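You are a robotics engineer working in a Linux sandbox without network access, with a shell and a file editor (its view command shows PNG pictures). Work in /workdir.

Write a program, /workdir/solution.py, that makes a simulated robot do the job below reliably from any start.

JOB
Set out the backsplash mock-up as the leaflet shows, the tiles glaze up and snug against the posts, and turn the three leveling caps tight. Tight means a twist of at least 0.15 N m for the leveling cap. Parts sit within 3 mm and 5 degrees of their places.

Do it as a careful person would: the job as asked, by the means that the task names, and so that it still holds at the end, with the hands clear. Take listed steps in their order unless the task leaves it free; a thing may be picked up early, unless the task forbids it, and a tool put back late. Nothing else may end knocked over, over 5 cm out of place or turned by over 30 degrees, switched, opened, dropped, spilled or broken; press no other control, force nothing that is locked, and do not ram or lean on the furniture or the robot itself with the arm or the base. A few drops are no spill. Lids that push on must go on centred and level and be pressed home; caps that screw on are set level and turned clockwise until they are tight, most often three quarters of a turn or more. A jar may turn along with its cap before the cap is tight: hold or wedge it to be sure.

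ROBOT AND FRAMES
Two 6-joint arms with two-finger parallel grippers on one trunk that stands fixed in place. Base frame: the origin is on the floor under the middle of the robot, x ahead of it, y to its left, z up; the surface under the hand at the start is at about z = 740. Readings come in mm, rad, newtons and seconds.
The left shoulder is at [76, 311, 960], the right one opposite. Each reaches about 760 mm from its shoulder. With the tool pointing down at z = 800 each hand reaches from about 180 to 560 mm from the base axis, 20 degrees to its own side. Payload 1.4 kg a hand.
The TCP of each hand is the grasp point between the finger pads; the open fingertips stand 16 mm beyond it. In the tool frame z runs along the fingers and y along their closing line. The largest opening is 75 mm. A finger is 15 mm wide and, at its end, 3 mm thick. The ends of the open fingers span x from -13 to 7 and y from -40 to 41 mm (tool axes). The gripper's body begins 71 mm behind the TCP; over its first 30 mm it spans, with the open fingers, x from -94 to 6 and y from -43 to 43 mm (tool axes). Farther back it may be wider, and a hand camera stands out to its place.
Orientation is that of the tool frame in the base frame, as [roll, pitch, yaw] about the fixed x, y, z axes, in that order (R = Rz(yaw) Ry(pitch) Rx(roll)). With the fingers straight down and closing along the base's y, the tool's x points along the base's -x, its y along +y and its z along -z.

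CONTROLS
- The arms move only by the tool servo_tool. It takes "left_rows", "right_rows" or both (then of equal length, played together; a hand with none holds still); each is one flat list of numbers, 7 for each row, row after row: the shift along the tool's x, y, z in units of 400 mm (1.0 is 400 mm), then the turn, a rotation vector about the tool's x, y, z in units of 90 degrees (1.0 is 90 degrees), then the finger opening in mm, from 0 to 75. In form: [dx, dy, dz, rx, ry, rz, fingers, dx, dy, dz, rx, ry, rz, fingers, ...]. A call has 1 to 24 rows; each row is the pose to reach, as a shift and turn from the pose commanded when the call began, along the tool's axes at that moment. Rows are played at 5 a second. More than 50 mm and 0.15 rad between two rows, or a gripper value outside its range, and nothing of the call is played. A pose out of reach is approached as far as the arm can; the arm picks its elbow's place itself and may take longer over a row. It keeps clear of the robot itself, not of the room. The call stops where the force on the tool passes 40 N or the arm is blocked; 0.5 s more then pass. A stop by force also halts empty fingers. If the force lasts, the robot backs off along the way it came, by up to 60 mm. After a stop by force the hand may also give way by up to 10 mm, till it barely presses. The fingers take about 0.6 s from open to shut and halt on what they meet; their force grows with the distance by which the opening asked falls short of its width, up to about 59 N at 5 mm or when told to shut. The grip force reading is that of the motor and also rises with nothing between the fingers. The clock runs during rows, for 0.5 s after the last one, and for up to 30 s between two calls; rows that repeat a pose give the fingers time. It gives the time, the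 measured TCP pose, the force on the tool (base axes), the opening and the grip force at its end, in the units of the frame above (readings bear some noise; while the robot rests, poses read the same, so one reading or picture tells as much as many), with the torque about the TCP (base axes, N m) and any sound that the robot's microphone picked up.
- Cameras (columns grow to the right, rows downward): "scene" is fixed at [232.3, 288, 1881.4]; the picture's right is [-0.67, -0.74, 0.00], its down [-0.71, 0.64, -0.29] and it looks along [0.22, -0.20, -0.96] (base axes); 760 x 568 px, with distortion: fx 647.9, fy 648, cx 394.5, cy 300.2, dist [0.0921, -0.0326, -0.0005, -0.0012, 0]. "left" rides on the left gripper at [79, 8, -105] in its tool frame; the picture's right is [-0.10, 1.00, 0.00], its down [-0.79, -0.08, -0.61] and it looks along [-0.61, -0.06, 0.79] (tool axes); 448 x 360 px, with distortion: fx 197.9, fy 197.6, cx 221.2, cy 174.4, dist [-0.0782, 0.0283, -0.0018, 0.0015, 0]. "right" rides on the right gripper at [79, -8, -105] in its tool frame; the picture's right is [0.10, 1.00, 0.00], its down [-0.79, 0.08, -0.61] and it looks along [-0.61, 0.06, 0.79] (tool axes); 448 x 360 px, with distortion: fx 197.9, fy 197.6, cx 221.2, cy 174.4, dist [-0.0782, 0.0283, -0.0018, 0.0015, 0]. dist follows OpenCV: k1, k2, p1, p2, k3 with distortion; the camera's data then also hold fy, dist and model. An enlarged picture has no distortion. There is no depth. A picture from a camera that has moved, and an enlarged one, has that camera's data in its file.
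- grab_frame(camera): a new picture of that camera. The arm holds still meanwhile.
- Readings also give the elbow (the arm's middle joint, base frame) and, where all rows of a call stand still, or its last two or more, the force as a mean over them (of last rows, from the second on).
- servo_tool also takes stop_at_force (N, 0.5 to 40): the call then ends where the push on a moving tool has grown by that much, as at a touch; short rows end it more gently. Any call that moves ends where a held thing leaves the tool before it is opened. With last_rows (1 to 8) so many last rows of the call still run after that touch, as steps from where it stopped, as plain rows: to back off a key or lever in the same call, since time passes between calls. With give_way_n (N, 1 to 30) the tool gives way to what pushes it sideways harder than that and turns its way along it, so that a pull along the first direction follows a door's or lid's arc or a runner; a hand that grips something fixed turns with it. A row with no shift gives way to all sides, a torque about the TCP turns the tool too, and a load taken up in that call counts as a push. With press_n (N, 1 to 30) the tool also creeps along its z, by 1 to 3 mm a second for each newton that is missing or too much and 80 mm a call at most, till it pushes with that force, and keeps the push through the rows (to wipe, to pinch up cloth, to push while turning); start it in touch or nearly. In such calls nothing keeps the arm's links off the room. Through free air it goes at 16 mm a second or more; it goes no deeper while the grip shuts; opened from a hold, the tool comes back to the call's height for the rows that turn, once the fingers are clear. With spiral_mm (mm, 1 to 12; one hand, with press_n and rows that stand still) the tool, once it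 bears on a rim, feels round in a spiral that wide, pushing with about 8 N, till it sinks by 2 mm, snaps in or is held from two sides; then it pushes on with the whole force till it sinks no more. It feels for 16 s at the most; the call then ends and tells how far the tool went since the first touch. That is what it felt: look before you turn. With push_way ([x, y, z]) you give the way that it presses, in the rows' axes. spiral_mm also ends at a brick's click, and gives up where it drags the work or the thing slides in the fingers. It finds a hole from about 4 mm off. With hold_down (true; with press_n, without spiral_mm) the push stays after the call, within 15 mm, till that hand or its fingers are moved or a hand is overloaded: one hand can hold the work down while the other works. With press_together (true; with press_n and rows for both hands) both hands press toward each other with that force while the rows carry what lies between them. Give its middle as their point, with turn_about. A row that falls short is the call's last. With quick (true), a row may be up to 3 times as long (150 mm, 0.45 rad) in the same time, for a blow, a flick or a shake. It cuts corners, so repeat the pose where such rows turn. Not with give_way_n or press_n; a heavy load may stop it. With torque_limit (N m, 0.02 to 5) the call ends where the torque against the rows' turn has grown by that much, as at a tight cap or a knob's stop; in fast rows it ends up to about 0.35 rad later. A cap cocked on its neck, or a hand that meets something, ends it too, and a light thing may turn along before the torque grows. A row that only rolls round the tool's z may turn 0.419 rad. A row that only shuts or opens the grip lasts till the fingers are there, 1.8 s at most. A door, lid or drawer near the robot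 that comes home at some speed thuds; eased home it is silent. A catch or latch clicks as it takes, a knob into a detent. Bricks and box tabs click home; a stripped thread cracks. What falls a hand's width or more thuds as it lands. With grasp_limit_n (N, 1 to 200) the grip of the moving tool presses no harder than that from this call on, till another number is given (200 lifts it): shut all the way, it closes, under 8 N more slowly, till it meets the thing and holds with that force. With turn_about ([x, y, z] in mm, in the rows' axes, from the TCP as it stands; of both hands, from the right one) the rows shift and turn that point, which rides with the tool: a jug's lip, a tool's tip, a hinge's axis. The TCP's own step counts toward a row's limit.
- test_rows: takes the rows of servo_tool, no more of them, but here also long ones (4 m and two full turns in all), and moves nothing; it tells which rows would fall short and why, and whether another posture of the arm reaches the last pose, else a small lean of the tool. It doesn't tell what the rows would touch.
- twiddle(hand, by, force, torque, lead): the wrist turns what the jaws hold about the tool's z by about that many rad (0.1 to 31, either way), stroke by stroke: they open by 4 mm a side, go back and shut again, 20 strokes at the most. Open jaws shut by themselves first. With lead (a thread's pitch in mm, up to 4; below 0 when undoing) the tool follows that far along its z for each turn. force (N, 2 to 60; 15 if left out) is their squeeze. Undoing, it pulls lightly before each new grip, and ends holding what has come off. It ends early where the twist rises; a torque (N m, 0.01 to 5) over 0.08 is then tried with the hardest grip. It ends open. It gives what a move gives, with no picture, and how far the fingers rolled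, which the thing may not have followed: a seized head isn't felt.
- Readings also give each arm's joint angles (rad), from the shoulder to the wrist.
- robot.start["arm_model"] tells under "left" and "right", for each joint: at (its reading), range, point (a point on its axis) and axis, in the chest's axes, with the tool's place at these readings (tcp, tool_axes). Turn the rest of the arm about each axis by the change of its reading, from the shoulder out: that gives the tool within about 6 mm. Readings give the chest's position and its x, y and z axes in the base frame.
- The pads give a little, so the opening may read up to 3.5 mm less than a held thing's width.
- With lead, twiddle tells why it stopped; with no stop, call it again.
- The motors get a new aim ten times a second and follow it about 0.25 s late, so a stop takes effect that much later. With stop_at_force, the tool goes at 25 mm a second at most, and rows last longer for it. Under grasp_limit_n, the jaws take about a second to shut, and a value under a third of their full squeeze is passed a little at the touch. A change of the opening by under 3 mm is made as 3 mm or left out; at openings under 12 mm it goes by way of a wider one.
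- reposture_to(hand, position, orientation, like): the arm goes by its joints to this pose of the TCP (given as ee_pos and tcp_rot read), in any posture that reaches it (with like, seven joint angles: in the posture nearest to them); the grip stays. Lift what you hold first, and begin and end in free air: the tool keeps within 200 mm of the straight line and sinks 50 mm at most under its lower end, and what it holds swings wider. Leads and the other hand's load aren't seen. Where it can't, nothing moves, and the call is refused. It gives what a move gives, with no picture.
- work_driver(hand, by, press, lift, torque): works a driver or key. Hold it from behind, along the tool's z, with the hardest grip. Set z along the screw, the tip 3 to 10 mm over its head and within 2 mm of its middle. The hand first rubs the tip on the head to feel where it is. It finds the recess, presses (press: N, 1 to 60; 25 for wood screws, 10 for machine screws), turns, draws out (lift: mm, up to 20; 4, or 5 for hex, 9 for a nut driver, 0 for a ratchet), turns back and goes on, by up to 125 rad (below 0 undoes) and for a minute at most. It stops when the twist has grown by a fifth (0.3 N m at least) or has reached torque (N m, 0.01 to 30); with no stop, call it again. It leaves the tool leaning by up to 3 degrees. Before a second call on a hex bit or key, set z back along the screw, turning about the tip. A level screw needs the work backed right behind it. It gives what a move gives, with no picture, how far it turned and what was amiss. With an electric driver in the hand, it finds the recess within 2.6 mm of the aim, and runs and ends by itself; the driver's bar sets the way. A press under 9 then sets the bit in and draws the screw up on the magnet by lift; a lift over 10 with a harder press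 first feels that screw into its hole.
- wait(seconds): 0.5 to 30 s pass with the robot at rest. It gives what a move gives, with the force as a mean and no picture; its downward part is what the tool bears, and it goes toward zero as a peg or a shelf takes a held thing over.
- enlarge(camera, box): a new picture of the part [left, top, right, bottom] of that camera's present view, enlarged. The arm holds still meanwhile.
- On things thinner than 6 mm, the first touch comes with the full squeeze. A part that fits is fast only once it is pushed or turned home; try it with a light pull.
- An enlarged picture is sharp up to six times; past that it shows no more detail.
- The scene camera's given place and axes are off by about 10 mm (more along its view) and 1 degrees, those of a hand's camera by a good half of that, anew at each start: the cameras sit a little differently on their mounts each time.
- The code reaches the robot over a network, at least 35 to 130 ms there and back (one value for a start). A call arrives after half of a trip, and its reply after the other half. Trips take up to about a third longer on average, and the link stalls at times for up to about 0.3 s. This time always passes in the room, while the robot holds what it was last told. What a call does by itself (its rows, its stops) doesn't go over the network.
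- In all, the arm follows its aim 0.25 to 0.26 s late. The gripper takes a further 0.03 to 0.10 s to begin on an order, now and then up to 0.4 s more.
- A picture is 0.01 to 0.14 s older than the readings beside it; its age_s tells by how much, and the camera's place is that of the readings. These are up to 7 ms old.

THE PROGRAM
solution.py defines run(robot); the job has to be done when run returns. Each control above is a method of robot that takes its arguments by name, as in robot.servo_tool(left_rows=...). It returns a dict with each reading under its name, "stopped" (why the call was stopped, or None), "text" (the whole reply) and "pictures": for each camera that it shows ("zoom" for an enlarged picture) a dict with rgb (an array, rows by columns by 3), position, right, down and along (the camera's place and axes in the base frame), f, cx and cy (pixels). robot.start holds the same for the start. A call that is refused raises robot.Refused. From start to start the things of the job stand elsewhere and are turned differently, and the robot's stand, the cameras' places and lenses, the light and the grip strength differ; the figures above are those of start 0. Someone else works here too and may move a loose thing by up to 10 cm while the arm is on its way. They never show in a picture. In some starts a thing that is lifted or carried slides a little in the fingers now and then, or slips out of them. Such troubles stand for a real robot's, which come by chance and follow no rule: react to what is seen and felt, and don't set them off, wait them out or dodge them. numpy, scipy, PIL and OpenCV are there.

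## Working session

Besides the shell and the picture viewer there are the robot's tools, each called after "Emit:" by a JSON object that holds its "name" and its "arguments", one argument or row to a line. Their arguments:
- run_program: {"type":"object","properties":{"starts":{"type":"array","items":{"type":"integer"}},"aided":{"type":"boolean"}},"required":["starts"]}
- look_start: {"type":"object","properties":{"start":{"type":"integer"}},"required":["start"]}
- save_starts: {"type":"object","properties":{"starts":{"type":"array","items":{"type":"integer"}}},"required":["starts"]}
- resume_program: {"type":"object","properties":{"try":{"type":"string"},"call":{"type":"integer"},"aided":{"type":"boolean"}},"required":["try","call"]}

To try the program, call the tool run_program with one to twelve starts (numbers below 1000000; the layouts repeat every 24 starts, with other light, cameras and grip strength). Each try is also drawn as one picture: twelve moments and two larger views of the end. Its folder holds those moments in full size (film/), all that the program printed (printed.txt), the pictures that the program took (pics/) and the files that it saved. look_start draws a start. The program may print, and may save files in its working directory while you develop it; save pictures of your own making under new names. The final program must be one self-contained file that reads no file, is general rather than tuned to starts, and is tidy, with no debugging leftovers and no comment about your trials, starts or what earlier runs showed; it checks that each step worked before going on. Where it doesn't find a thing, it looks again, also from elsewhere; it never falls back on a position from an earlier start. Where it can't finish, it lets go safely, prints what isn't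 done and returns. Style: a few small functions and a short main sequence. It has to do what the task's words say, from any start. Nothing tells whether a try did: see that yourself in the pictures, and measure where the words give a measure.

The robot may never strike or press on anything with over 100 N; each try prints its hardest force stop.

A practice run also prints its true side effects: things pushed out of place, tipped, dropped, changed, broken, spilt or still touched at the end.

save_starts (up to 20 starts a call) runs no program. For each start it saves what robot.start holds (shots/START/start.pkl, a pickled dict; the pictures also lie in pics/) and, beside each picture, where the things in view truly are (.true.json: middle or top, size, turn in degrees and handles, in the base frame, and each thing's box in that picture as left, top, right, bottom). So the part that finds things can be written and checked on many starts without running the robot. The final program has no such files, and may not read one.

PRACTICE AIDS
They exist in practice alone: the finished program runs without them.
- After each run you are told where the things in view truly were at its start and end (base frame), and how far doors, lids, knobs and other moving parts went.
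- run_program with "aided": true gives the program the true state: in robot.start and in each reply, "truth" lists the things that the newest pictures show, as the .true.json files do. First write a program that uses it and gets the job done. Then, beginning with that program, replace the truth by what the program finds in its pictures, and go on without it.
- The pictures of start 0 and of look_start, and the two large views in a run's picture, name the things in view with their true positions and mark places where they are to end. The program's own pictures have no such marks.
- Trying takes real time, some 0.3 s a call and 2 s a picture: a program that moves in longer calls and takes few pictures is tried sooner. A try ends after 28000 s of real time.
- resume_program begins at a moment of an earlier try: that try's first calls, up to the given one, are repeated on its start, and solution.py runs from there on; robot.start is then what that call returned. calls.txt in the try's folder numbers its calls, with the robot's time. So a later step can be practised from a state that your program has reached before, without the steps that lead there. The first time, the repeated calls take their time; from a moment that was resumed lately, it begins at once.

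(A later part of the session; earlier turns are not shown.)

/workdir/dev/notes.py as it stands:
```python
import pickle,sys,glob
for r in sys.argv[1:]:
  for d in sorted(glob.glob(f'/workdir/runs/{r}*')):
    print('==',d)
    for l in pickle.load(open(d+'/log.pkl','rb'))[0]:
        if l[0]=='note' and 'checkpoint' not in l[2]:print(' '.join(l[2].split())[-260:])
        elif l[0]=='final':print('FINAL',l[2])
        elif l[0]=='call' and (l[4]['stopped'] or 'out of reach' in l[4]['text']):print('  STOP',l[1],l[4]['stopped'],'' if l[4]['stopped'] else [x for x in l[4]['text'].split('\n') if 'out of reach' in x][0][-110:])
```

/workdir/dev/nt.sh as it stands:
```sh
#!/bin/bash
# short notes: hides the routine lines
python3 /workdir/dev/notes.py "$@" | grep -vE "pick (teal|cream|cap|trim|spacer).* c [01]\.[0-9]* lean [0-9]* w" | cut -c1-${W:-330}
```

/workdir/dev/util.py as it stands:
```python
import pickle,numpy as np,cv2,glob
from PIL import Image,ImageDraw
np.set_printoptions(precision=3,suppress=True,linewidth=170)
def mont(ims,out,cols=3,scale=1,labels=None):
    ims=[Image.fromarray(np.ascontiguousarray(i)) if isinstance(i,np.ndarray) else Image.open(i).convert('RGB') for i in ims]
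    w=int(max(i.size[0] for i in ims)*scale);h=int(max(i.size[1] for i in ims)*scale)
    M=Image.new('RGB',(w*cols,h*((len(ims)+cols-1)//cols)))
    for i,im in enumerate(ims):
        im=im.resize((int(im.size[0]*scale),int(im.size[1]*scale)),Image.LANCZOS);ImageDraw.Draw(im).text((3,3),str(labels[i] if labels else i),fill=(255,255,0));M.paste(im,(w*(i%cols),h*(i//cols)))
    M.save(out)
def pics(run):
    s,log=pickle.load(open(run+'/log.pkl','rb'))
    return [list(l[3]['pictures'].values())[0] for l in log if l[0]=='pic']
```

```bash
cd /workdir/dev; cat src/40_vision* src/42_map*; cat dbg.py full.py res.py build.py
```

```text
# ---------------------------------------------------------------- pictures and edge fitting

PICTURE = np.array([448, 360])


class View:
    """A picture from a hand camera, enlarged round a point if one is given."""

    def __init__(self, arm, point=None, zoom=1.0):
        self.arm, self.q, self.sense, self.width = arm, arm.q, arm.sense, arm.width
        half = PICTURE / zoom / 2
        middle = half
        if point is not None:
            x, y, z = carry(inv(self.pose), [point])[0]
            camera = arm.robot.start['pictures'][arm.side]
            middle = np.array([camera['cx'], camera['cy']]) + camera['f'] * np.array([x, y]) / max(z, 1)
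        middle = np.clip(middle, half, PICTURE - half)
        crop = np.append(middle - half, middle + half).round().astype(int).tolist()
        picture = arm.robot.enlarge(camera=arm.side, box=crop)['pictures']['zoom']
        self.rgb = picture['rgb'].astype(np.float32)
        self.f, self.centre = picture['f'], np.array([picture['cx'], picture['cy']])

    @property
    def tool(self):
        return self.arm.true_pose(self.q, self.sense)

    @property
    def pose(self):
        return self.tool @ self.arm.camera

    def pixels(self, points):
        """Where points given in the camera's frame show."""
        return self.centre + self.f * points[..., :2] / np.maximum(points[..., 2:], 1)

    def shows(self, points, others=(), margin=2.0, hidden_by=1.0):
        """Which points given in the camera's frame are in the picture with nothing in front."""
        pixels = self.pixels(points)
        seen = np.all((pixels > 3) & (pixels < PICTURE - 4), 1) & (points[:, 2] > 20)
        starts = points * (1 - 4 / norm(points, axis=1, keepdims=True))
        screens = [(self.arm.camera, finger_solids(self.width) + HAND_BODY, margin)]
        screens += [(inv(thing.pose) @ self.pose, thing.solids, hidden_by) for thing in others]
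        for camera, solids, grown in screens:
            for solid in solids:
                seen[seen] = ~solid.hides(carry(camera, starts[seen]), camera[:3, 3], grown)
        return seen


def sample_lines(ends, spacing):
    """Points along lines, the direction at each, and the number of its line."""
    way = ends[:, 1] - ends[:, 0]
    counts = np.ceil(norm(way, axis=1) / spacing).astype(int)
    line = np.repeat(np.arange(len(ends)), counts)
    share = np.concatenate([(np.arange(count) + 0.5) / count for count in counts])
    return ends[line, 0] + share[:, None] * way[line], way[line] / norm(way[line], axis=1, keepdims=True), line


def outline(solids, eye, spacing):
    """Points on the silhouette of solids, with directions that have the inside on their left."""
    found = []
    for solid in solids:
        facing = ((eye - solid.edges[:, :1]) * solid.edges[:, 2:]).sum(2) > 0
        rim = solid.edges[facing[:, 0] != facing[:, 1]]
        points, ways, _ = sample_lines(rim[:, :2], spacing)
        ways *= np.sign((np.cross(ways, points - eye) * (solid.corners.mean(0) - points)).sum(1))[:, None]
        free = np.ones(len(points), bool)
        for other in solids:
            if other is not solid:
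                free &= ~other.hides(2 * points - eye, eye, 0.2)
        found.append(np.hstack([points, ways])[free])
    return np.hsplit(np.vstack(found), 2)


def trace_edges(view, image, points, ways, radius, thin):
    """Looks across each expected edge, or thin dark line, for the real one."""
    pixels = view.pixels(points)
    along = view.pixels(points + 0.2 * ways) - pixels
    along /= norm(along, axis=1, keepdims=True) + 1e-9
    inward = np.column_stack([along[:, 1], -along[:, 0]])
    step = max(0.25, radius / 16)
    offsets = np.arange(-radius - 12 * step, radius + 12.5 * step, step)
    profile = 0
    for aside in (-1.5, 0, 1.5):
        spots = ((pixels + aside * along)[:, None] + offsets[:, None] * inward[:, None]).astype(np.float32)
        profile = profile + cv2.remap(image, spots, None, cv2.INTER_CUBIC, borderMode=cv2.BORDER_REPLICATE) / 3
    response = np.where(thin[:, None], 40 * gaussian_filter1d(profile, 3.5, order=2), 10 * gaussian_filter1d(profile, 3.5, order=1))
    peak = (response * np.exp(-0.5 * (offsets / radius) ** 2))[:, 12:-12].argmax(1) + 12
    rows = np.arange(len(peak))
    for _ in range(3):
        peak += np.sign(response[rows, peak + 1] - response[rows, peak - 1]).astype(int) * (
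            np.maximum(response[rows, peak + 1], response[rows, peak - 1]) > response[rows, peak])
    before, strength, after = (response[rows, peak + k] for k in (-1, 0, 1))
    bend = np.minimum(before - 2 * strength + after, -1e-9)
    found = offsets[peak] + step * np.clip((before - after) / (2 * bend), -1, 1)
    return pixels + found[:, None] * inward, inward, strength


def pixel_rates(view, points, normals, pivot):
    """How fast points move along image normals when they shift and turn with `pivot`."""
    pull = np.column_stack([normals, -(normals * points[:, :2]).sum(1) / points[:, 2]]) * view.f / points[:, 2:]
    return np.hstack([pull @ pivot[:3, :3], np.cross(points - pivot[:3, 3], pull) @ pivot[:3, :3]])


FOCUS = shift(z=130)


def sight_edges(view, kind, seen, offset, others, radius, scale):
    """Points on the outline of a shape that sits at `offset` in the frame `seen`, and where the picture has them."""
    power, tint, solids = LOOKS[kind]
    points, ways = outline(solids, inv(seen @ offset)[:3, 3], max(0.7, 3.5 / scale))
    thin = np.zeros(len(points), bool)
    if kind == 'board' and radius < 7 * scale:
        marks = sample_lines(PRINTED_LINES, 3.5 / scale)
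        points, ways = np.vstack([points, marks[0]]), np.vstack([ways, marks[1]])
        thin = np.append(thin, np.ones(len(marks[0]), bool))
    points, ways = carry(offset, points), ways @ offset[:3, :3].T
    keep = view.shows(carry(seen, points), others, 2.0 + 0.3 * radius / scale, 3.0 if kind == 'board' else 0.3)
    if keep.sum() < 12:
        return None
    points, ways, thin = points[keep], ways[keep], thin[keep]
    image = (((view.rgb + 10) / 120) ** power - 1) @ np.float32(tint) / power
    goals, normals, strength = trace_edges(view, image, carry(seen, points), ways @ seen[:3, :3].T, radius, thin)
    trust = np.clip(strength / np.where(thin, 0.04, 0.12), 0, 1) ** 2 * np.where(thin | (kind != 'board'), 1, 0.3)
    return points, ways, thin, goals, normals, strength, trust


class Fit:
    """The pose in which a shape's outline matches a picture best.

    `spread` tells how far the guess may be off, as shifts and turns in the frame `pivot`.
    `landmarks` are things that are fixed to the shape.
    """

    def __init__(self, view, kind, guess, spread, pivot=None, others=(), search=6.0, landmarks=()):
        self.view = view
        camera = view.pose
        pivot = inv(camera) @ (flat(guess, guess[2, 3]) if pivot is None else pivot)
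        lever = inv(pivot) @ inv(camera) @ guess
        step, self.seen, self.score = np.zeros(6), pivot @ lever, 0.0
        scale = view.f / max(abs(self.seen[2, 3] if kind != 'board' else norm(inv(self.seen)[2, 3]) * 1.2), 60)
        finest = max(1.5, 0.7 * scale)
        for radius in [r for r in search * scale * 0.6 ** np.arange(8) if r > finest] + [finest, finest]:
            sights = [sight_edges(view, part.kind, self.seen, inv(guess) @ part.pose, others, radius, scale)
                      for part in [Thing(kind, guess), *landmarks]]
            if not sights[0]:
                return
            points, ways, thin, goals, normals, strength, trust = map(np.concatenate, zip(*filter(None, sights)))
            for k in range(6):
                placed = carry(self.seen, points)
                miss = ((goals - view.pixels(placed)) * normals).sum(1)
                sigma = max(0.3 * finest, 0.5 * radius * 0.75 ** k)
                weight = trust / (1 + (miss / sigma) ** 2 / 2) ** 2 / sigma ** 2 / 4
                rates = pixel_rates(view, placed, normals, pivot @ shift(*step[:3]))
                stiffness = np.diag(1 / np.square(spread))
                step += np.linalg.solve(rates.T * weight @ rates + stiffness, rates.T @ (weight * miss) - stiffness @ step)
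                self.seen = pivot @ to_pose(step) @ lever
        rates = pixel_rates(view, placed, normals, FOCUS)
        self.information = rates.T * weight @ rates
        self.hits = (np.abs(miss) < finest) & (strength > np.where(thin, 0.015, 0.05))
        side = np.round(np.arctan2(ways[:, 1], ways[:, 0]) / (90 * DEG)) % 4 + 4 * thin
        side[len(sights[0][0]):] = -1
        fewest = 9 if kind == 'trim' else 4
        merit = self.hits * (1 - 0.3 * np.abs(miss) / finest)
        self.score = float(np.mean([merit[side == k].mean() for k in range(8) if (side == k).sum() > fewest] or 0))
        self.points = points

    @property
    def pose(self):
        return self.view.pose @ self.seen


def best_fit(view, kind, guesses, *args, enough=0.88, **options):
    """Tries the guesses in turn until one gives a clear match."""
    fits = []
    for guess in guesses:
        fits.append(Fit(view, kind, guess, *args, **options))
        if fits[-1].score > enough:
            break
    return max(fits, key=lambda fit: fit.score)


def around(pose, pitch, rings):
    """Guesses on a level grid round a pose, the nearest first."""
    x, y = grid(*[pitch * np.arange(-rings, rings + 1)] * 2)
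    order = np.argsort(np.hypot(x, y))
    return shift(x[order], y[order]) @ pose


def face(x, y, z):
    return box((-x, x), (-y, y), (z - 0.05, z))


# How each thing stands out: a power and a mix of red, green and blue that is high inside, and its outline.
LOOKS = {
    'board': (2.0, (0, 0.25, 0.5), [face(184.7, 79.7, 0)]),
    'teal tile': (1.5, (-0.7, 0.7, 0.7), [face(49.8, 24.8, 9.9)]),
    'cream tile': (3.0, (0.25, 0.25, 0), [face(49.8, 24.8, 9.9)]),
    'half tile': (3.0, (0.25, 0.25, 0), [face(23.8, 24.8, 9.9)]),
    'trim': (3.0, (0, 0.25, 0.25), [face(173.9, 6.87, 11)]),
    'spacer': (1.0, (0, 1, -1), SHAPES['spacer']),
    'cap': (1.0, (1, -1, 0), SHAPES['cap']),
}


# ---------------------------------------------------------------- a map of the table

CELL = 2.0
MAP = np.stack(np.meshgrid(np.arange(150, 850, CELL), np.arange(-780, 780, CELL), 11, indexing='ij'), -1)[:, :, 0]
TABLE_COLOUR = np.array([0.24, 0.21, 4.38])


def colours(view):
    """Redness, yellowness and brightness against the brown of the table, and where the hand leaves them in view."""
    red, green, blue = np.log(view.rgb + 8).transpose(2, 0, 1)
    image = np.dstack([red - green, green - blue, green])
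    brown = np.all(np.abs(image - TABLE_COLOUR) < (0.1, 0.11, 0.55), 2)
    image -= np.median(image[brown], 0) if brown.mean() > 0.05 else TABLE_COLOUR
    rows, columns = grid(np.arange(1.5, PICTURE[1], 4), np.arange(1.5, PICTURE[0], 4))
    rays = np.column_stack([(np.column_stack([columns, rows]) - view.centre) / view.f, np.ones(len(rows))])
    free = cv2.resize(np.uint8(view.shows(400 * rays, margin=6)).reshape(PICTURE[::-1] // 4), red.shape[::-1])
    return np.dstack([image * free[..., None], free]).astype(np.float32)


def mosaic(views, floor):
    """The colours of what lies on a level, from above, blended so that near and steep views count most."""
    total = np.zeros(MAP.shape[:2] + (4,))
    for view in views:
        camera = view.pose
        points = carry(inv(camera), MAP + floor * UP)
        steepness = (camera[2, 3] - floor) / norm(points, axis=2)
        weight = steepness ** 8 * (points[..., 2] > 30) * (steepness > 0.4)
        total += weight[..., None] * cv2.remap(colours(view), view.pixels(points).astype(np.float32), None, cv2.INTER_LINEAR)
    return (total[..., :3] / np.where(total[..., 3:] > 0, total[..., 3:], np.nan)).transpose(2, 0, 1)


def patches(mask, finest):
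    """The outlines, in the table's frame, of the patches of a mask that are at least so many cells wide."""
    mask = cv2.morphologyEx(np.uint8(mask), cv2.MORPH_OPEN, np.ones((finest, finest)))
    contours = cv2.findContours(mask, cv2.RETR_EXTERNAL, cv2.CHAIN_APPROX_NONE)[0]
    return [np.float32(MAP[contour[:, 0, 1], contour[:, 0, 0], :2]) for contour in contours]


def prism(outline, low, high):
    corners = cv2.approxPolyDP(cv2.convexHull(outline), 5, True)[:, 0]
    return Solid([(x, y, z) for x, y in corners for z in (low, high)])


def spot_things(views, floor, known=()):
    """The things on a level whose colour and size show in the views, apart from the known ones."""
    red, yellow, bright = mosaic(views, floor)
    pale = (red + yellow < -0.22) & (red > -0.3)
    found = []
    for kind, mask, lengths, widths in (
            ('board', pale & (bright > 0.2), (310, 430), (125, 210)),
            ('teal tile', (red < -0.3) & (yellow < -0.1), (82, 125), (38, 72)),
            ('cream tile', pale & (bright > 0.66), (84, 116), (38, 64)),
            ('half tile', pale & (bright > 0.66), (39, 62), (37, 60)),
            ('trim', (red + yellow < -0.25) & (bright > 0.66), (310, 375), (6, 28)),
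            ('spacer', (yellow - red > 0.3) & (yellow > 0.1) & (bright > 0.2), (14, 55), (11, 40)),
            ('cap', (red > 0.12) & (red + yellow > 0.25), (28, 85), (24, 55)),
            ('block', (yellow - red > 0.08) & (red > -0.16) & (yellow < 0.22) & (bright > 0.35), (60, 120), (28, 70))):
        mask = cv2.morphologyEx(np.uint8(mask), cv2.MORPH_CLOSE, np.ones((5, 5) if kind == 'block' else (1, 1)))
        for tile in known:
            if 'tile' in tile.kind and tile.slot and kind not in ('spacer', 'cap'):
                cells = (carry(tile.pose, tile.corners) - MAP[0, 0])[:, 1::-1] / CELL
                cv2.fillConvexPoly(mask, cv2.convexHull(np.int32(cells.round())), 0)
        for patch in patches(mask, 21 if kind == 'board' else 3):
            middle, size, angle = cv2.minAreaRect(patch)
            pose = shift(*middle, BOARD_TOP if kind == 'board' else floor) @ turn(Z, (angle + 90 * (size[1] > size[0])) * DEG)
            sized = lengths[0] < max(size) + CELL < lengths[1] and widths[0] < min(size) + CELL < widths[1]
            if (sized and cv2.contourArea(patch) > 0.55 * size[0] * size[1]
                    and all(norm(thing.place[:2] - middle) > 24 for thing in known if thing.kind == kind)
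                    and all(thing.solids[0].depth(pose[:3, 3] + 9 * UP) < 0 for thing in known if thing.kind == 'leaflet')):
                found.append(Thing(kind, pose))
    return found


def read_map(views):
    """The table top, and the things on it."""
    red, yellow, bright = mosaic(views, TABLE)
    brown = (np.abs(red) < 0.11) & (np.abs(yellow) < 0.16) & (bright < 0.4)
    top = prism(max(patches(brown, 15), key=cv2.contourArea), 0, 2000)
    leaflets = [Thing('leaflet', np.eye(4), [prism(patch, TABLE, TABLE + 300)])
                for patch in patches((red + yellow < -0.2) | (red + yellow > 0.25), 11)
                if patch[:, 0].max() > 800 and patch[:, 0].min() > 600 and np.ptp(patch[:, 1]) > 150]
    return top, leaflets + [thing for thing in spot_things(views, TABLE, leaflets) if top.depth(thing.place) > 10]
import pickle,copy,traceback,base64,zlib
np.set_printoptions(precision=1,suppress=True,linewidth=190)
LOG=[];CK={};LIMIT=[4500]
class Proxy:
    def __init__(s,r,n=0): s.r=r;s.start=dict(r.start,pictures={'left':dict(f=198,cx=222,cy=177),'right':dict(f=198,cx=222,cy=177),**r.start.get('pictures',{})});s.Refused=r.Refused;s.n=n;s.t=0;s.truth=r.start.get('truth')
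    def __getattr__(s,k):
        def f(**a):
            if s.t>LIMIT[0]:raise SystemError('time limit')
            rep=getattr(s.r,k)(**a);s.n+=1;s.t=rep.get('time',s.t);s.truth=rep.get('truth',s.truth)
            if k!='enlarge':LOG.append(('call',s.n,k,{x:y for x,y in a.items() if 'rows' not in x},{x:y for x,y in rep.items() if x not in('pictures','truth')}))
            elif 'truth' in rep:LOG.append(('truth',s.n,rep['truth']))
            return rep
        return f
P=[None]
_vi=View.__init__
def _view(s,arm,*a,**k):
    _vi(s,arm,*a,**k);s.n=P[0].n;LOG.append(('view',s.n,dict(side=arm.side,q=s.q,sense=s.sense,width=s.width,f=s.f,centre=s.centre,errors=arm.errors)))
View.__init__=_view
_fi=Fit.__init__
def _fit(s,view,kind,guess,*a,**k):
    _fi(s,view,kind,guess,*a,**k)
    if kind!='board' or s.score>.5:LOG.append(('fit',view.n,kind,s.score,s.seen,guess,s.pose,np.float32(view.pixels(carry(s.seen,s.points))) if s.score else None,getattr(s,'hits',None)))
Fit.__init__=_fit
_pl=Arm.play
def _play(s,aims,*a,**k):
    r=_pl(s,aims,*a,**k);LOG.append(('aim',P[0].n,s.side,s.aim,s.q,s.sense));return r
Arm.play=_play
def note(*a):
    t=' '.join(f'{x:.2f}' if isinstance(x,float) else str(x) for x in a);LOG.append(('note',P[0].n,f'[{P[0].n} t{P[0].t:.0f}] {t}'))
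def st(p): return to_step(p)*[1,1,1,1/DEG,1/DEG,1/DEG]
def checkpoint(b,name):
    CK[name]=(P[0].n,dict(arms=[{k:(b.things.index(v) if k=='held' and v else v) for k,v in vars(a).items() if k not in('robot','reply')} for a in b.arms],top=b.top.corners,
      things=[(t.kind,t.pose,t.solids[0].corners if t.kind=='leaflet' else None,ALL.index(t.slot) if t.slot else None,t.measured) for t in b.things]));CK[name]=pickle.loads(pickle.dumps(CK[name]));note('checkpoint',name)
ALL=FAR_ROW+NEAR_ROW+SPACERS+[TRIM]+CAPS
def restore(robot,ck):
    n,d=ck;P[0].n=n;b=Bench(robot);b.top=Solid(d['top'])
    for k,p,c,s,m in d['things']:
        t=Thing(k,p,None if c is None else [Solid(c)]);t.slot=None if s is None else ALL[s];t.measured=m;b.things.append(t)
    b.board=b.things[0];b.done=[t.slot for t in b.things if t.slot]
    for a,x in zip(b.arms,d['arms']):
        vars(a).update(x)
        if a.held is not None:a.held=b.things[a.held]
    return b
def harness(robot,f):
    P[0]=Proxy(robot)
    try: f(P[0])
    except Exception: note(traceback.format_exc());print(traceback.format_exc()[-120:])
    try: final(robot)
    except Exception: note(traceback.format_exc())
    pickle.dump((LOG,CK),open('log.pkl','wb'));print('calls',P[0].n,'t',P[0].t)
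def resumed(robot):
    def d(ck): return sum(np.abs(Arm(robot,a['side']).q-a['q']).sum() for a in ck[1]['arms'])
    ck=min(CKS.values(),key=d);b=restore(robot,ck);note('resumed',d(ck));return b
def traced(name,show):
    f=globals()[name]
    def g(*a,**k):
        r=f(*a,**k);note(name,*show(r,*a));return r
    globals()[name]=g
def true_of(b,t):
    T=P[0].truth or [];N={'teal tile':'teal sub','cream tile':'cream sub','half tile':'half','spacer':'spacer','trim':'trim','cap':'cap'}[t.kind]
    B=[x for x in T if 'board' in x['name']];C=[x for x in T if N in x['name']]
    if not B or not C:return None
    B=shift(*B[0]['centre'][:2],764)@turn(Z,B[0]['yaw']*DEG);me=inv(b.board.pose)@t.pose
    x=min(C,key=lambda x:norm((inv(B)@shift(*x['centre']))[:2,3]-me[:2,3]));p=inv(B)@shift(*x['centre'])@turn(Z,x['yaw']*DEG)
    return np.array([*(p-me)[:2,3],x['foot_top_z'][0]-764-me[2,3],((yaw_of(p)-yaw_of(me))/DEG+90*(t.kind=='spacer')+90)%180-90,x['tilt']])
traced('pick',lambda r,b,p:(p.thing.kind,p.arm.side[0],'c',float(p.cost),'lean',round(np.degrees(np.arccos(-p.grasp[2,2]))),'stage' if p.spot is not None else '','w',p.arm.width,('exp %d'%(48+2*(abs(p.grasp[1,1])>.7)) if p.thing.kind=='half tile' else ''),st(p.arm.grasp@squared(p.thing.kind,p.grasp))))
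traced('drag',lambda r,b,p:(p.thing.kind,p.arm.side[0],'to',p.spot[:2,3],'got',p.thing.place[:2]))
traced('inspect',lambda r,b,t:(t.slot.kind,t.slot.seat[:2,3].round(),r,'true-me',true_of(b,t)))
_ex=Bench.examine
def _examine(b,t):
    was=t.pose;r=_ex(b,t);d=st(inv(was)@t.pose)
    if not r or norm(d[:2])>6 or (abs(d[5])>3 and 'tile' in t.kind and abs(abs(d[5])-90)>4):note('examine',t.kind,r,t.place[:2],'vs exp',d[[0,1,5]])
    return r
Bench.examine=_examine
_la=Bench.look_again
def _look(b):
    n=len(b.things);_la(b);note('look_again',[(t.kind,t.place[:2].round()) for t in b.things[n:]])
Bench.look_again=_look

import builtins
def print(*a):
    if a and str(a[0]).startswith('Trying'):note('TROUBLE',*a[1:])
    else:builtins.print(*a)
traced('push',lambda r,b,t,w,a:(w[:2],[(x.side[0],round(x.opening+12)) for x in b.arms if not x.is_parked]))
traced('plan_righting',lambda r,b,t:(t.kind,float(r.cost),'tilt',round(np.degrees(np.arccos(t.pose[2,2]))),'to',None if r.spot is None else round(np.degrees(np.arccos(r.spot[2,2])))))
traced('find_joint',lambda r,*a:(r,))
traced('lower_into',lambda r,b,a,*k:(float(r),(inv(b.board.pose)@a.pose@a.grasp)[:3,3],st(inv(b.board.pose)@a.pose@a.grasp@inv(a.grasp)@inv(k[0]())@b.board.pose)[3:]))
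_me=Bench.measure_end
def _ends(b,t,e=None):
    was=t.pose;r=_me(b,t,e)
    if not e:note('end',bool(r),st(inv(was)@t.pose),'true-me',true_of(b,t))
    return r
Bench.measure_end=_ends
traced('hole_miss',lambda r,b,t,p:(p,r,'tilt',(true_of(b,t) if P[0].truth else [None])[-1]))
_mh=Bench.measure_held
def _held(b,a):
    g=a.grasp;r=_mh(b,a);d=st(inv(g)@a.grasp)
    sc=[round(l[3],2) for l in LOG[-2:] if l[0]=='fit']
    if a.grasp is g or abs(d).max()>1.5:note('held',sc,d)
Bench.measure_held=_held

def final(robot):
    T=robot.grab_frame(camera='scene').get('truth')
    if not T:return
    B=[x for x in T if 'board' in x['name']][0];B=shift(*B['centre'][:2],764)@turn(Z,B['yaw']*DEG);out=[]
    N={'teal tile':'teal sub','cream tile':'cream sub','half tile':'half','spacer':'spacer','trim':'trim','cap':'cap'}
    for s in SLOTS:
        C=[x for x in T if N[s.kind] in x['name']]
        if not C:out.append(s.kind[:2]+' ?');continue
        x=min(C,key=lambda x:norm((inv(B)@shift(*x['centre']))[:2,3]-s.seat[:2,3]));p=inv(B)@shift(*x['centre'])@turn(Z,x['yaw']*DEG)
        d=(p-s.seat)[:2,3]+(np.array([.6*np.sign(s.seat[0,3]),0]) if s in NEAR_ROW else 0)
        out.append(s.kind[:2]+(' --' if norm(d)>20 else ' %.1f,%.1f,z%d'%(*d,x['foot_top_z'][0]-764)+('' if s.kind=='cap' else ',%d'%round((yaw_of(p)/DEG+90)%180-90))+(' t%d'%x['tilt'] if x['tilt'] else '')))
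    LOG.append(('final',P[0].n,' | '.join(out)))
_fill=fill
def fill(b,slot,*a):
    BB[0]=b
    if len(CK)==0:note(''.join(t.kind[:2] for t in b.things));checkpoint(b,'stock')
    _fill(b,slot,*a);checkpoint(b,str(ALL.index(slot)))
BB=[None]
def tc(b,t):
    C=min([x for x in P[0].truth or [] if 'cap' in x['name']],key=lambda x:norm(np.array(x['centre'][:2])-t.place[:2]),default=None)
    return () if not C else ('true',C['foot_top_z'][0]-774,C['yaw'],C['tilt'])
_hc=height_of_cap;HS=[]
def height_of_cap(b,a,c):
    h=_hc(b,a,c);HS.append('%.1f'%h+('/%d'%tc(b,c)[1] if tc(b,c) else ''));return h
_bt=bears_twist
def bears_twist(*a):
    r=_bt(*a);HS.append('T' if r else 'f');return r
_ti=tighten
def tighten(b,c):
    try:return _ti(b,c)
    finally:note('tighten',' '.join(HS),*tc(b,c));HS.clear()
STEPS[-1]=(CAPS,start_cap,tighten)
traced('plan_turning',lambda r,*a:(float(r.cost),r.arm.side,len(r.grasp),'lean',round(np.degrees(np.arccos(-r.grasp[0,2,2])))))
_run=run
def run(robot): harness(robot,_run)
# resume the whole job from a checkpoint
class _B(Bench):
    pass
def _go(robot):
    global Bench
    b=resumed(robot);done=[t.slot for t in b.things if t.slot];b.take_stock=lambda:None;CK['x']=None
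    Bench=lambda r:b
    global fill
    f=fill
    fill=lambda b,slot,*a:None if slot in done else f(b,slot,*a)
    _run(robot)
def run(robot): harness(robot,_go)
import sys,glob,pickle,base64,zlib
src=''.join(open(f).read() for f in sorted(glob.glob('/workdir/dev/src/*.py')))
for f in sys.argv[1:]:
    if f.startswith('ck='):
        CKS={}
        for x in f[3:].split(','):
            r,n=x.split(':');ck=pickle.load(open(f'/workdir/runs/{r}/log.pkl','rb'))[1][n];print('resume',r,'at call',ck[0]);CKS[x]=ck
        src+='\n\nCKS=pickle.loads(zlib.decompress(base64.b64decode(%r)))\n'%base64.b64encode(zlib.compress(pickle.dumps(CKS)))
    else: src+='\n\n'+open('/workdir/dev/'+f).read()
open('/workdir/solution.py','w').write(src.rstrip()+'\n')
```

```bash
cd /workdir/dev; ./nt.sh 040_start27 | grep -n -i -E "trim|drag|TROUBLE" | head -30; echo; ./nt.sh 040_start42 | grep -n -i -E "trim|drag|TROUBLE" | head -30; cat traj.py; cat lib.py
```

```text
9:[178 t339] drag half tile r to [ 288.5 -197.6] got [ 290.8 -199.3]
11:[198 t378] drag half tile r to [ 566.8 -573.3] got [ 559.7 -575.4]
23:[317 t614] drag teal tile l to [548.4 253.7] got [537.9 255.6]
27:[340 t669] TROUBLE the teal tile is not in the fingers
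34:[394 t757] drag teal tile l to [510.5 98.1] got [504.5 94.6]
82:[683 t1223] drag trim r to [664.6 -27.3] got [656.2 -16.1]
84:[687 t1230] examine trim True [660.4 -20.4] vs exp [-4.1 -4.4 0.5]
85:[699 t1262] drag trim l to [666.1 99.5] got [669.1 105.5]
87:[718 t1300] drag trim l to [539.4 192.8] got [526. 192.5]
88:[730 t1318] examine trim False [593.6 151.1] vs exp [-38. -69.7 0.5]
89:[752 t1356] look_again [('trim', array([594., 153.]))]
90:[765 t1381] examine trim False [595. 150.] vs exp [-2.9 -1.6 -0. ]
91:[786 t1413] look_again [('trim', array([594., 152.]))]
92:[799 t1439] examine trim False [594.1 152.9] vs exp [ 1. -0.5 0.8]
93:[821 t1478] look_again [('trim', array([590., 151.]))]
94:[835 t1507] examine trim False [594.7 151.9] vs exp [ 1.1 -4.7 0.2]
95:[857 t1544] look_again [('trim', array([594., 153.]))]
96:[870 t1570] examine trim False [593.7 152. ] vs exp [-1. -0.2 -0.1]
97:[870 t1570] TROUBLE a trim cannot be found
98:[891 t1602] look_again [('trim', array([595., 152.]))]
99:[904 t1628] examine trim False [593.6 151. ] vs exp [-1. 1.4 -0.3]
100:[926 t1666] look_again [('trim', array([591., 152.]))]
101:[940 t1695] examine trim False [594.1 151.1] vs exp [-0.8 -3. -0.2]
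102:[962 t1732] look_again [('trim', array([594., 153.]))]
103:[975 t1758] examine trim False [593.6 152. ] vs exp [-1. -0.1 -0.3]
104:[996 t1790] look_again [('trim', array([596., 153.]))]
105:[1009 t1816] examine trim False [594.5 151. ] vs exp [-2. 1.1 -0. ]
106:[1009 t1816] TROUBLE a trim cannot be found
107:[1031 t1855] look_again [('trim', array([590., 151.]))]
108:[1045 t1883] examine trim False [594.9 151.1] vs exp [ 0.3 -4.6 0.4]

7:[145 t287] TROUBLE the half tile is not in the fingers
11:[186 t364] drag half tile r to [ 582.7 -454.9] got [ 576. -454.1]
17:[252 t496] drag cream tile r to [532.5 -82.2] got [524.4 -82.1]
23:[292 t580] drag teal tile r to [ 555.2 -185.5] got [ 548.5 -187.1]
61:[542 t990] drag trim l to [641.8 263.9] got [647.4 270.7]
63:[557 t1024] drag trim l to [554.2 339.2] got [553.2 339.7]
65:[561 t1030] examine trim True [559.1 322.1] vs exp [-17.1 -7.2 -0. ]
66:[570 t1049] pick trim l c 2.00 lean 50 w 13.00 [ 0.9 0. 1.2 0. -0.1 0. ]
70:[604 t1154] TROUBLE the left hand does not come to rest where it should
72:[624 t1199] TROUBLE the left hand does not come to rest where it should
73:[635 t1222] TROUBLE the left hand does not come to rest where it should
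74:[646 t1246] TROUBLE the left hand does not come to rest where it should
75:[657 t1270] TROUBLE the left hand does not come to rest where it should
76:[668 t1294] TROUBLE the left hand does not come to rest where it should
77:[679 t1317] TROUBLE the left hand does not come to rest where it should
78:[690 t1340] TROUBLE the left hand does not come to rest where it should
79:[701 t1365] TROUBLE the left hand does not come to rest where it should
80:[712 t1388] TROUBLE the left hand does not come to rest where it should
81:[723 t1412] TROUBLE the left hand does not come to rest where it should
82:[734 t1436] TROUBLE the left hand does not come to rest where it should
from lib import *
d=glob.glob(f'/workdir/runs/{sys.argv[1]}')[0];L,CK=pickle.load(open(d+'/log.pkl','rb'));a0,a1=map(int,sys.argv[2:4])
s=pickle.load(open('/workdir/shots/0/start.pkl','rb'));arms=[Arm(Fake(s),x) for x in('left','right')];B=shift(z=740);side=0
A={l[1]:l for l in L if l[0]=='aim'}
for l in L:
    if l[0]=='call' and l[1] in A:side=int(A[l[1]][2]=='right')
    if l[0]=='view':side=int(l[2]['side']=='right');arms[side].errors=l[2]['errors']
    if l[0]=='fit' and l[2]=='board' and l[3]>.78:B=l[6]
    if a0<=l[1]<=a1:
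        if l[0]=='call':
            a=arms[side];a.read(l[4]);T=inv(B)@a.true_pose(a.q);r=l[4]
            print(l[1],l[3] or '',round(r['time']),a.side[0],'tcp',T[:3,3].round(1),'z',T[:3,2],'e',((A[l[1]][3]-A[l[1]][4])/DEG).round(1) if l[1] in A else '','F',(B[:3,:3].T@r[a.side+'_contact_force']).round(1),'w',a.width,'q',a.q,(r['stopped'] or '')[:70])
        if l[0]=='fit':print('   fit',l[2],round(l[3],2),(to_step(inv(l[5])@l[6])*[1,1,1,57,57,57]).round(1),(inv(B)@l[6])[:3,3].round(1))
        if l[0]=='note':print('  ',l[2][:150])
import glob,pickle,json,sys
from util import mont
for _f in sorted(glob.glob('/workdir/dev/src/*.py')): exec(compile(open(_f).read(),_f,'exec'))
np.set_printoptions(precision=2,suppress=True,linewidth=190)
class Fake:
    def __init__(s,start): s.start=start
def mkview(d,arms):
    v=View.__new__(View);v.arm=arms[d['side']!='left'];v.q=d['q'];v.sense=d['sense'];v.width=d['width'];v.rgb=d['rgb'].astype(np.float32);v.f=d['f'];v.centre=d['centre'];v.tag=d['tag'];v.d=d;return v
def load(run):
    s,L=pickle.load(open(f'/workdir/runs/{run}/log.pkl','rb'));arms=[Arm(Fake(s),x) for x in('left','right')]
    return s,arms,[mkview(d,arms) for d in L if 'rgb' in d]
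KIND={'tile mock-up board':'board','cream half tile':'half tile','teal subway tile':'teal tile','cream subway tile':'cream tile','joint spacer':'spacer','edge trim':'trim','leveling cap':'cap'}
def tpose(t): return shift(*t['centre'][:2],764 if 'board' in t['name'] else 740)@turn(Z,t['yaw']*DEG)
def truth(s): return [Thing(KIND[t['name']],tpose(t)) for t in {(t['name'],tuple(t['centre'])):t for t in s['truth']}.values()]
def show(v,fits=(),k=2,gam=.8):
    im=cv2.resize(np.uint8(255*(v.rgb/255)**gam),None,fx=k,fy=k,interpolation=cv2.INTER_CUBIC)
    for f in fits:
        if not hasattr(f,'points'):continue
        for p,h in zip(v.pixels(carry(f.seen,f.points)),f.hits): cv2.circle(im,tuple(np.int32((p+.5)*k)),0 if k<2 else 1,(0,255,0) if h else (255,0,255),-1)
    return im
def replay(run):
    d=glob.glob(f'/workdir/runs/{run}')[0];L,CK=pickle.load(open(d+'/log.pkl','rb'));s=pickle.load(open('/workdir/shots/0/start.pkl','rb'))
    vs=[l for l in L if l[0]=='view'];files=sorted(glob.glob(d+'/pics/*_zoom.png'),key=lambda f:int(f.split('/')[-1].split('_')[0]))[-len(vs):]
    def get(n):
        i=[l[1] for l in vs].index(n);x=vs[i][2];a=Arm(Fake(s),x['side']);a.errors=x['errors'];a.q,a.sense,a.width=x['q'],x['sense'],x['width']
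        v=mkview(dict(x,rgb=cv2.cvtColor(cv2.imread(files[i]),cv2.COLOR_BGR2RGB),tag=n),[a,a]);v.n=n;return v
    return L,CK,get
def st(p): return to_step(p)*[1,1,1,1/DEG,1/DEG,1/DEG]
def from_ck(run,name):
    ALL=FAR_ROW+NEAR_ROW+SPACERS+[TRIM]+CAPS
    n,d=pickle.load(open(f'/workdir/runs/{run}/log.pkl','rb'))[1][name];b=Bench(Fake(pickle.load(open('/workdir/shots/0/start.pkl','rb'))));b.top=Solid(d['top'])
    for k,p,c,s,m in d['things']:
        t=Thing(k,p,None if c is None else [Solid(c)]);t.slot=None if s is None else ALL[s];t.measured=m;b.things.append(t)
    b.board=b.things[0];b.done=[t.slot for t in b.things if t.slot]
    for a,x in zip(b.arms,d['arms']):vars(a).update(x)
    return b
_fc=from_ck
def from_ck(run,name):
    b=_fc(run,name)
    for a in b.arms:a.straightest=getattr(a,'straightest',LOWEST[2])
    return b
```

```bash
cd /workdir/dev; for r in $(ls ../runs | grep -E "^0(3[4-9]|40)_start[0-9]+$"); do ./nt.sh $r 2>/dev/null | grep -E "drag trim" | sed "s/^/$r /"; done | cut -c1-150
```

```text
034_start3 [725 t1332] drag trim r to [667.9 -29.9] got [657. -18.]
034_start3 [747 t1385] drag trim l to [674. 104.7] got [673.6 114.2]
034_start3 [759 t1416] drag trim l to [561.9 185. ] got [556.7 186.4]
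035_start3 [599 t1105] drag trim r to [664.1 -26.3] got [657.2 -15.5]
035_start3 [635 t1203] drag trim l to [670.5 99.6] got [672.4 109.8]
035_start3 [650 t1236] drag trim l to [540.2 198.6] got [534. 202.4]
035_start4 [472 t900] drag trim r to [ 632.5 -310.7] got [ 629.3 -307.6]
035_start6 [454 t850] drag trim l to [649.3 71.6] got [647. 78.]
035_start6 [470 t885] drag trim l to [650.2 114.2] got [648.3 123. ]
035_start6 [483 t912] drag trim l to [637.2 130.7] got [632.9 132.6]
036_start11 [514 t956] drag trim r to [639.6 -86.6] got [634.2 -87.4]
036_start11 [527 t983] drag trim r to [ 639.6 -103.4] got [ 636. -115.5]
036_start11 [542 t1013] drag trim r to [ 625.2 -121.3] got [ 620.7 -128. ]
036_start9 [568 t1045] drag trim l to [691.5 326. ] got [692.4 340.1]
036_start9 [582 t1075] drag trim l to [677.4 377.5] got [673.9 387.4]
036_start9 [598 t1111] drag trim l to [555.9 455.1] got [550.6 459.8]
037_start33 [547 t1054] drag trim l to [691.6 326.2] got [689.7 338. ]
037_start33 [561 t1084] drag trim l to [675.9 374.9] got [672. 383.1]
037_start33 [575 t1117] drag trim l to [554.1 450.4] got [548.4 454. ]
038_start15 [450 t856] drag trim r to [672.9 -99. ] got [ 673.2 -107.6]
038_start15 [462 t881] drag trim r to [ 672.8 -123.7] got [ 674.2 -131.7]
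038_start15 [476 t911] drag trim r to [ 637.9 -145.2] got [ 634.4 -143.4]
038_start17 [502 t935] drag trim r to [ 626.8 -202.8] got [ 615.1 -204.6]
038_start17 [516 t966] drag trim r to [ 603. -181.3] got [ 600.4 -181. ]
039_start20 [540 t1055] drag trim l to [676.8 332.8] got [676.2 344.7]
039_start20 [552 t1084] drag trim l to [547.7 376.5] got [535.1 375.7]
039_start21 [533 t1035] drag trim l to [669.1 141.1] got [663.8 153. ]
039_start21 [548 t1068] drag trim l to [623.7 368.5] got [622.4 375.2]
039_start22 [543 t1036] drag trim r to [ 605.4 -122.5] got [ 597.6 -119.7]
040_start27 [683 t1223] drag trim r to [664.6 -27.3] got [656.2 -16.1]
040_start27 [699 t1262] drag trim l to [666.1 99.5] got [669.1 105.5]
040_start27 [718 t1300] drag trim l to [539.4 192.8] got [526. 192.5]
040_start28 [515 t935] drag trim r to [ 632.2 -309.1] got [ 624.1 -306.9]
040_start28 [535 t975] drag trim r to [ 616.4 -323. ] got [ 614. -326.6]
040_start28 [548 t999] drag trim r to [ 602.7 -327.5] got [ 596.6 -327.8]
040_start42 [542 t990] drag trim l to [641.8 263.9] got [647.4 270.7]
040_start42 [557 t1024] drag trim l to [554.2 339.2] got [553.2 339.7]
040_start66 [474 t919] drag trim l to [699.6 203.8] got [700.6 211.8]
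040_start66 [487 t946] drag trim l to [691.7 217.2] got [688. 218.4]
040_start66 [500 t977] drag trim l to [617.2 304. ] got [612.4 310.8]
```

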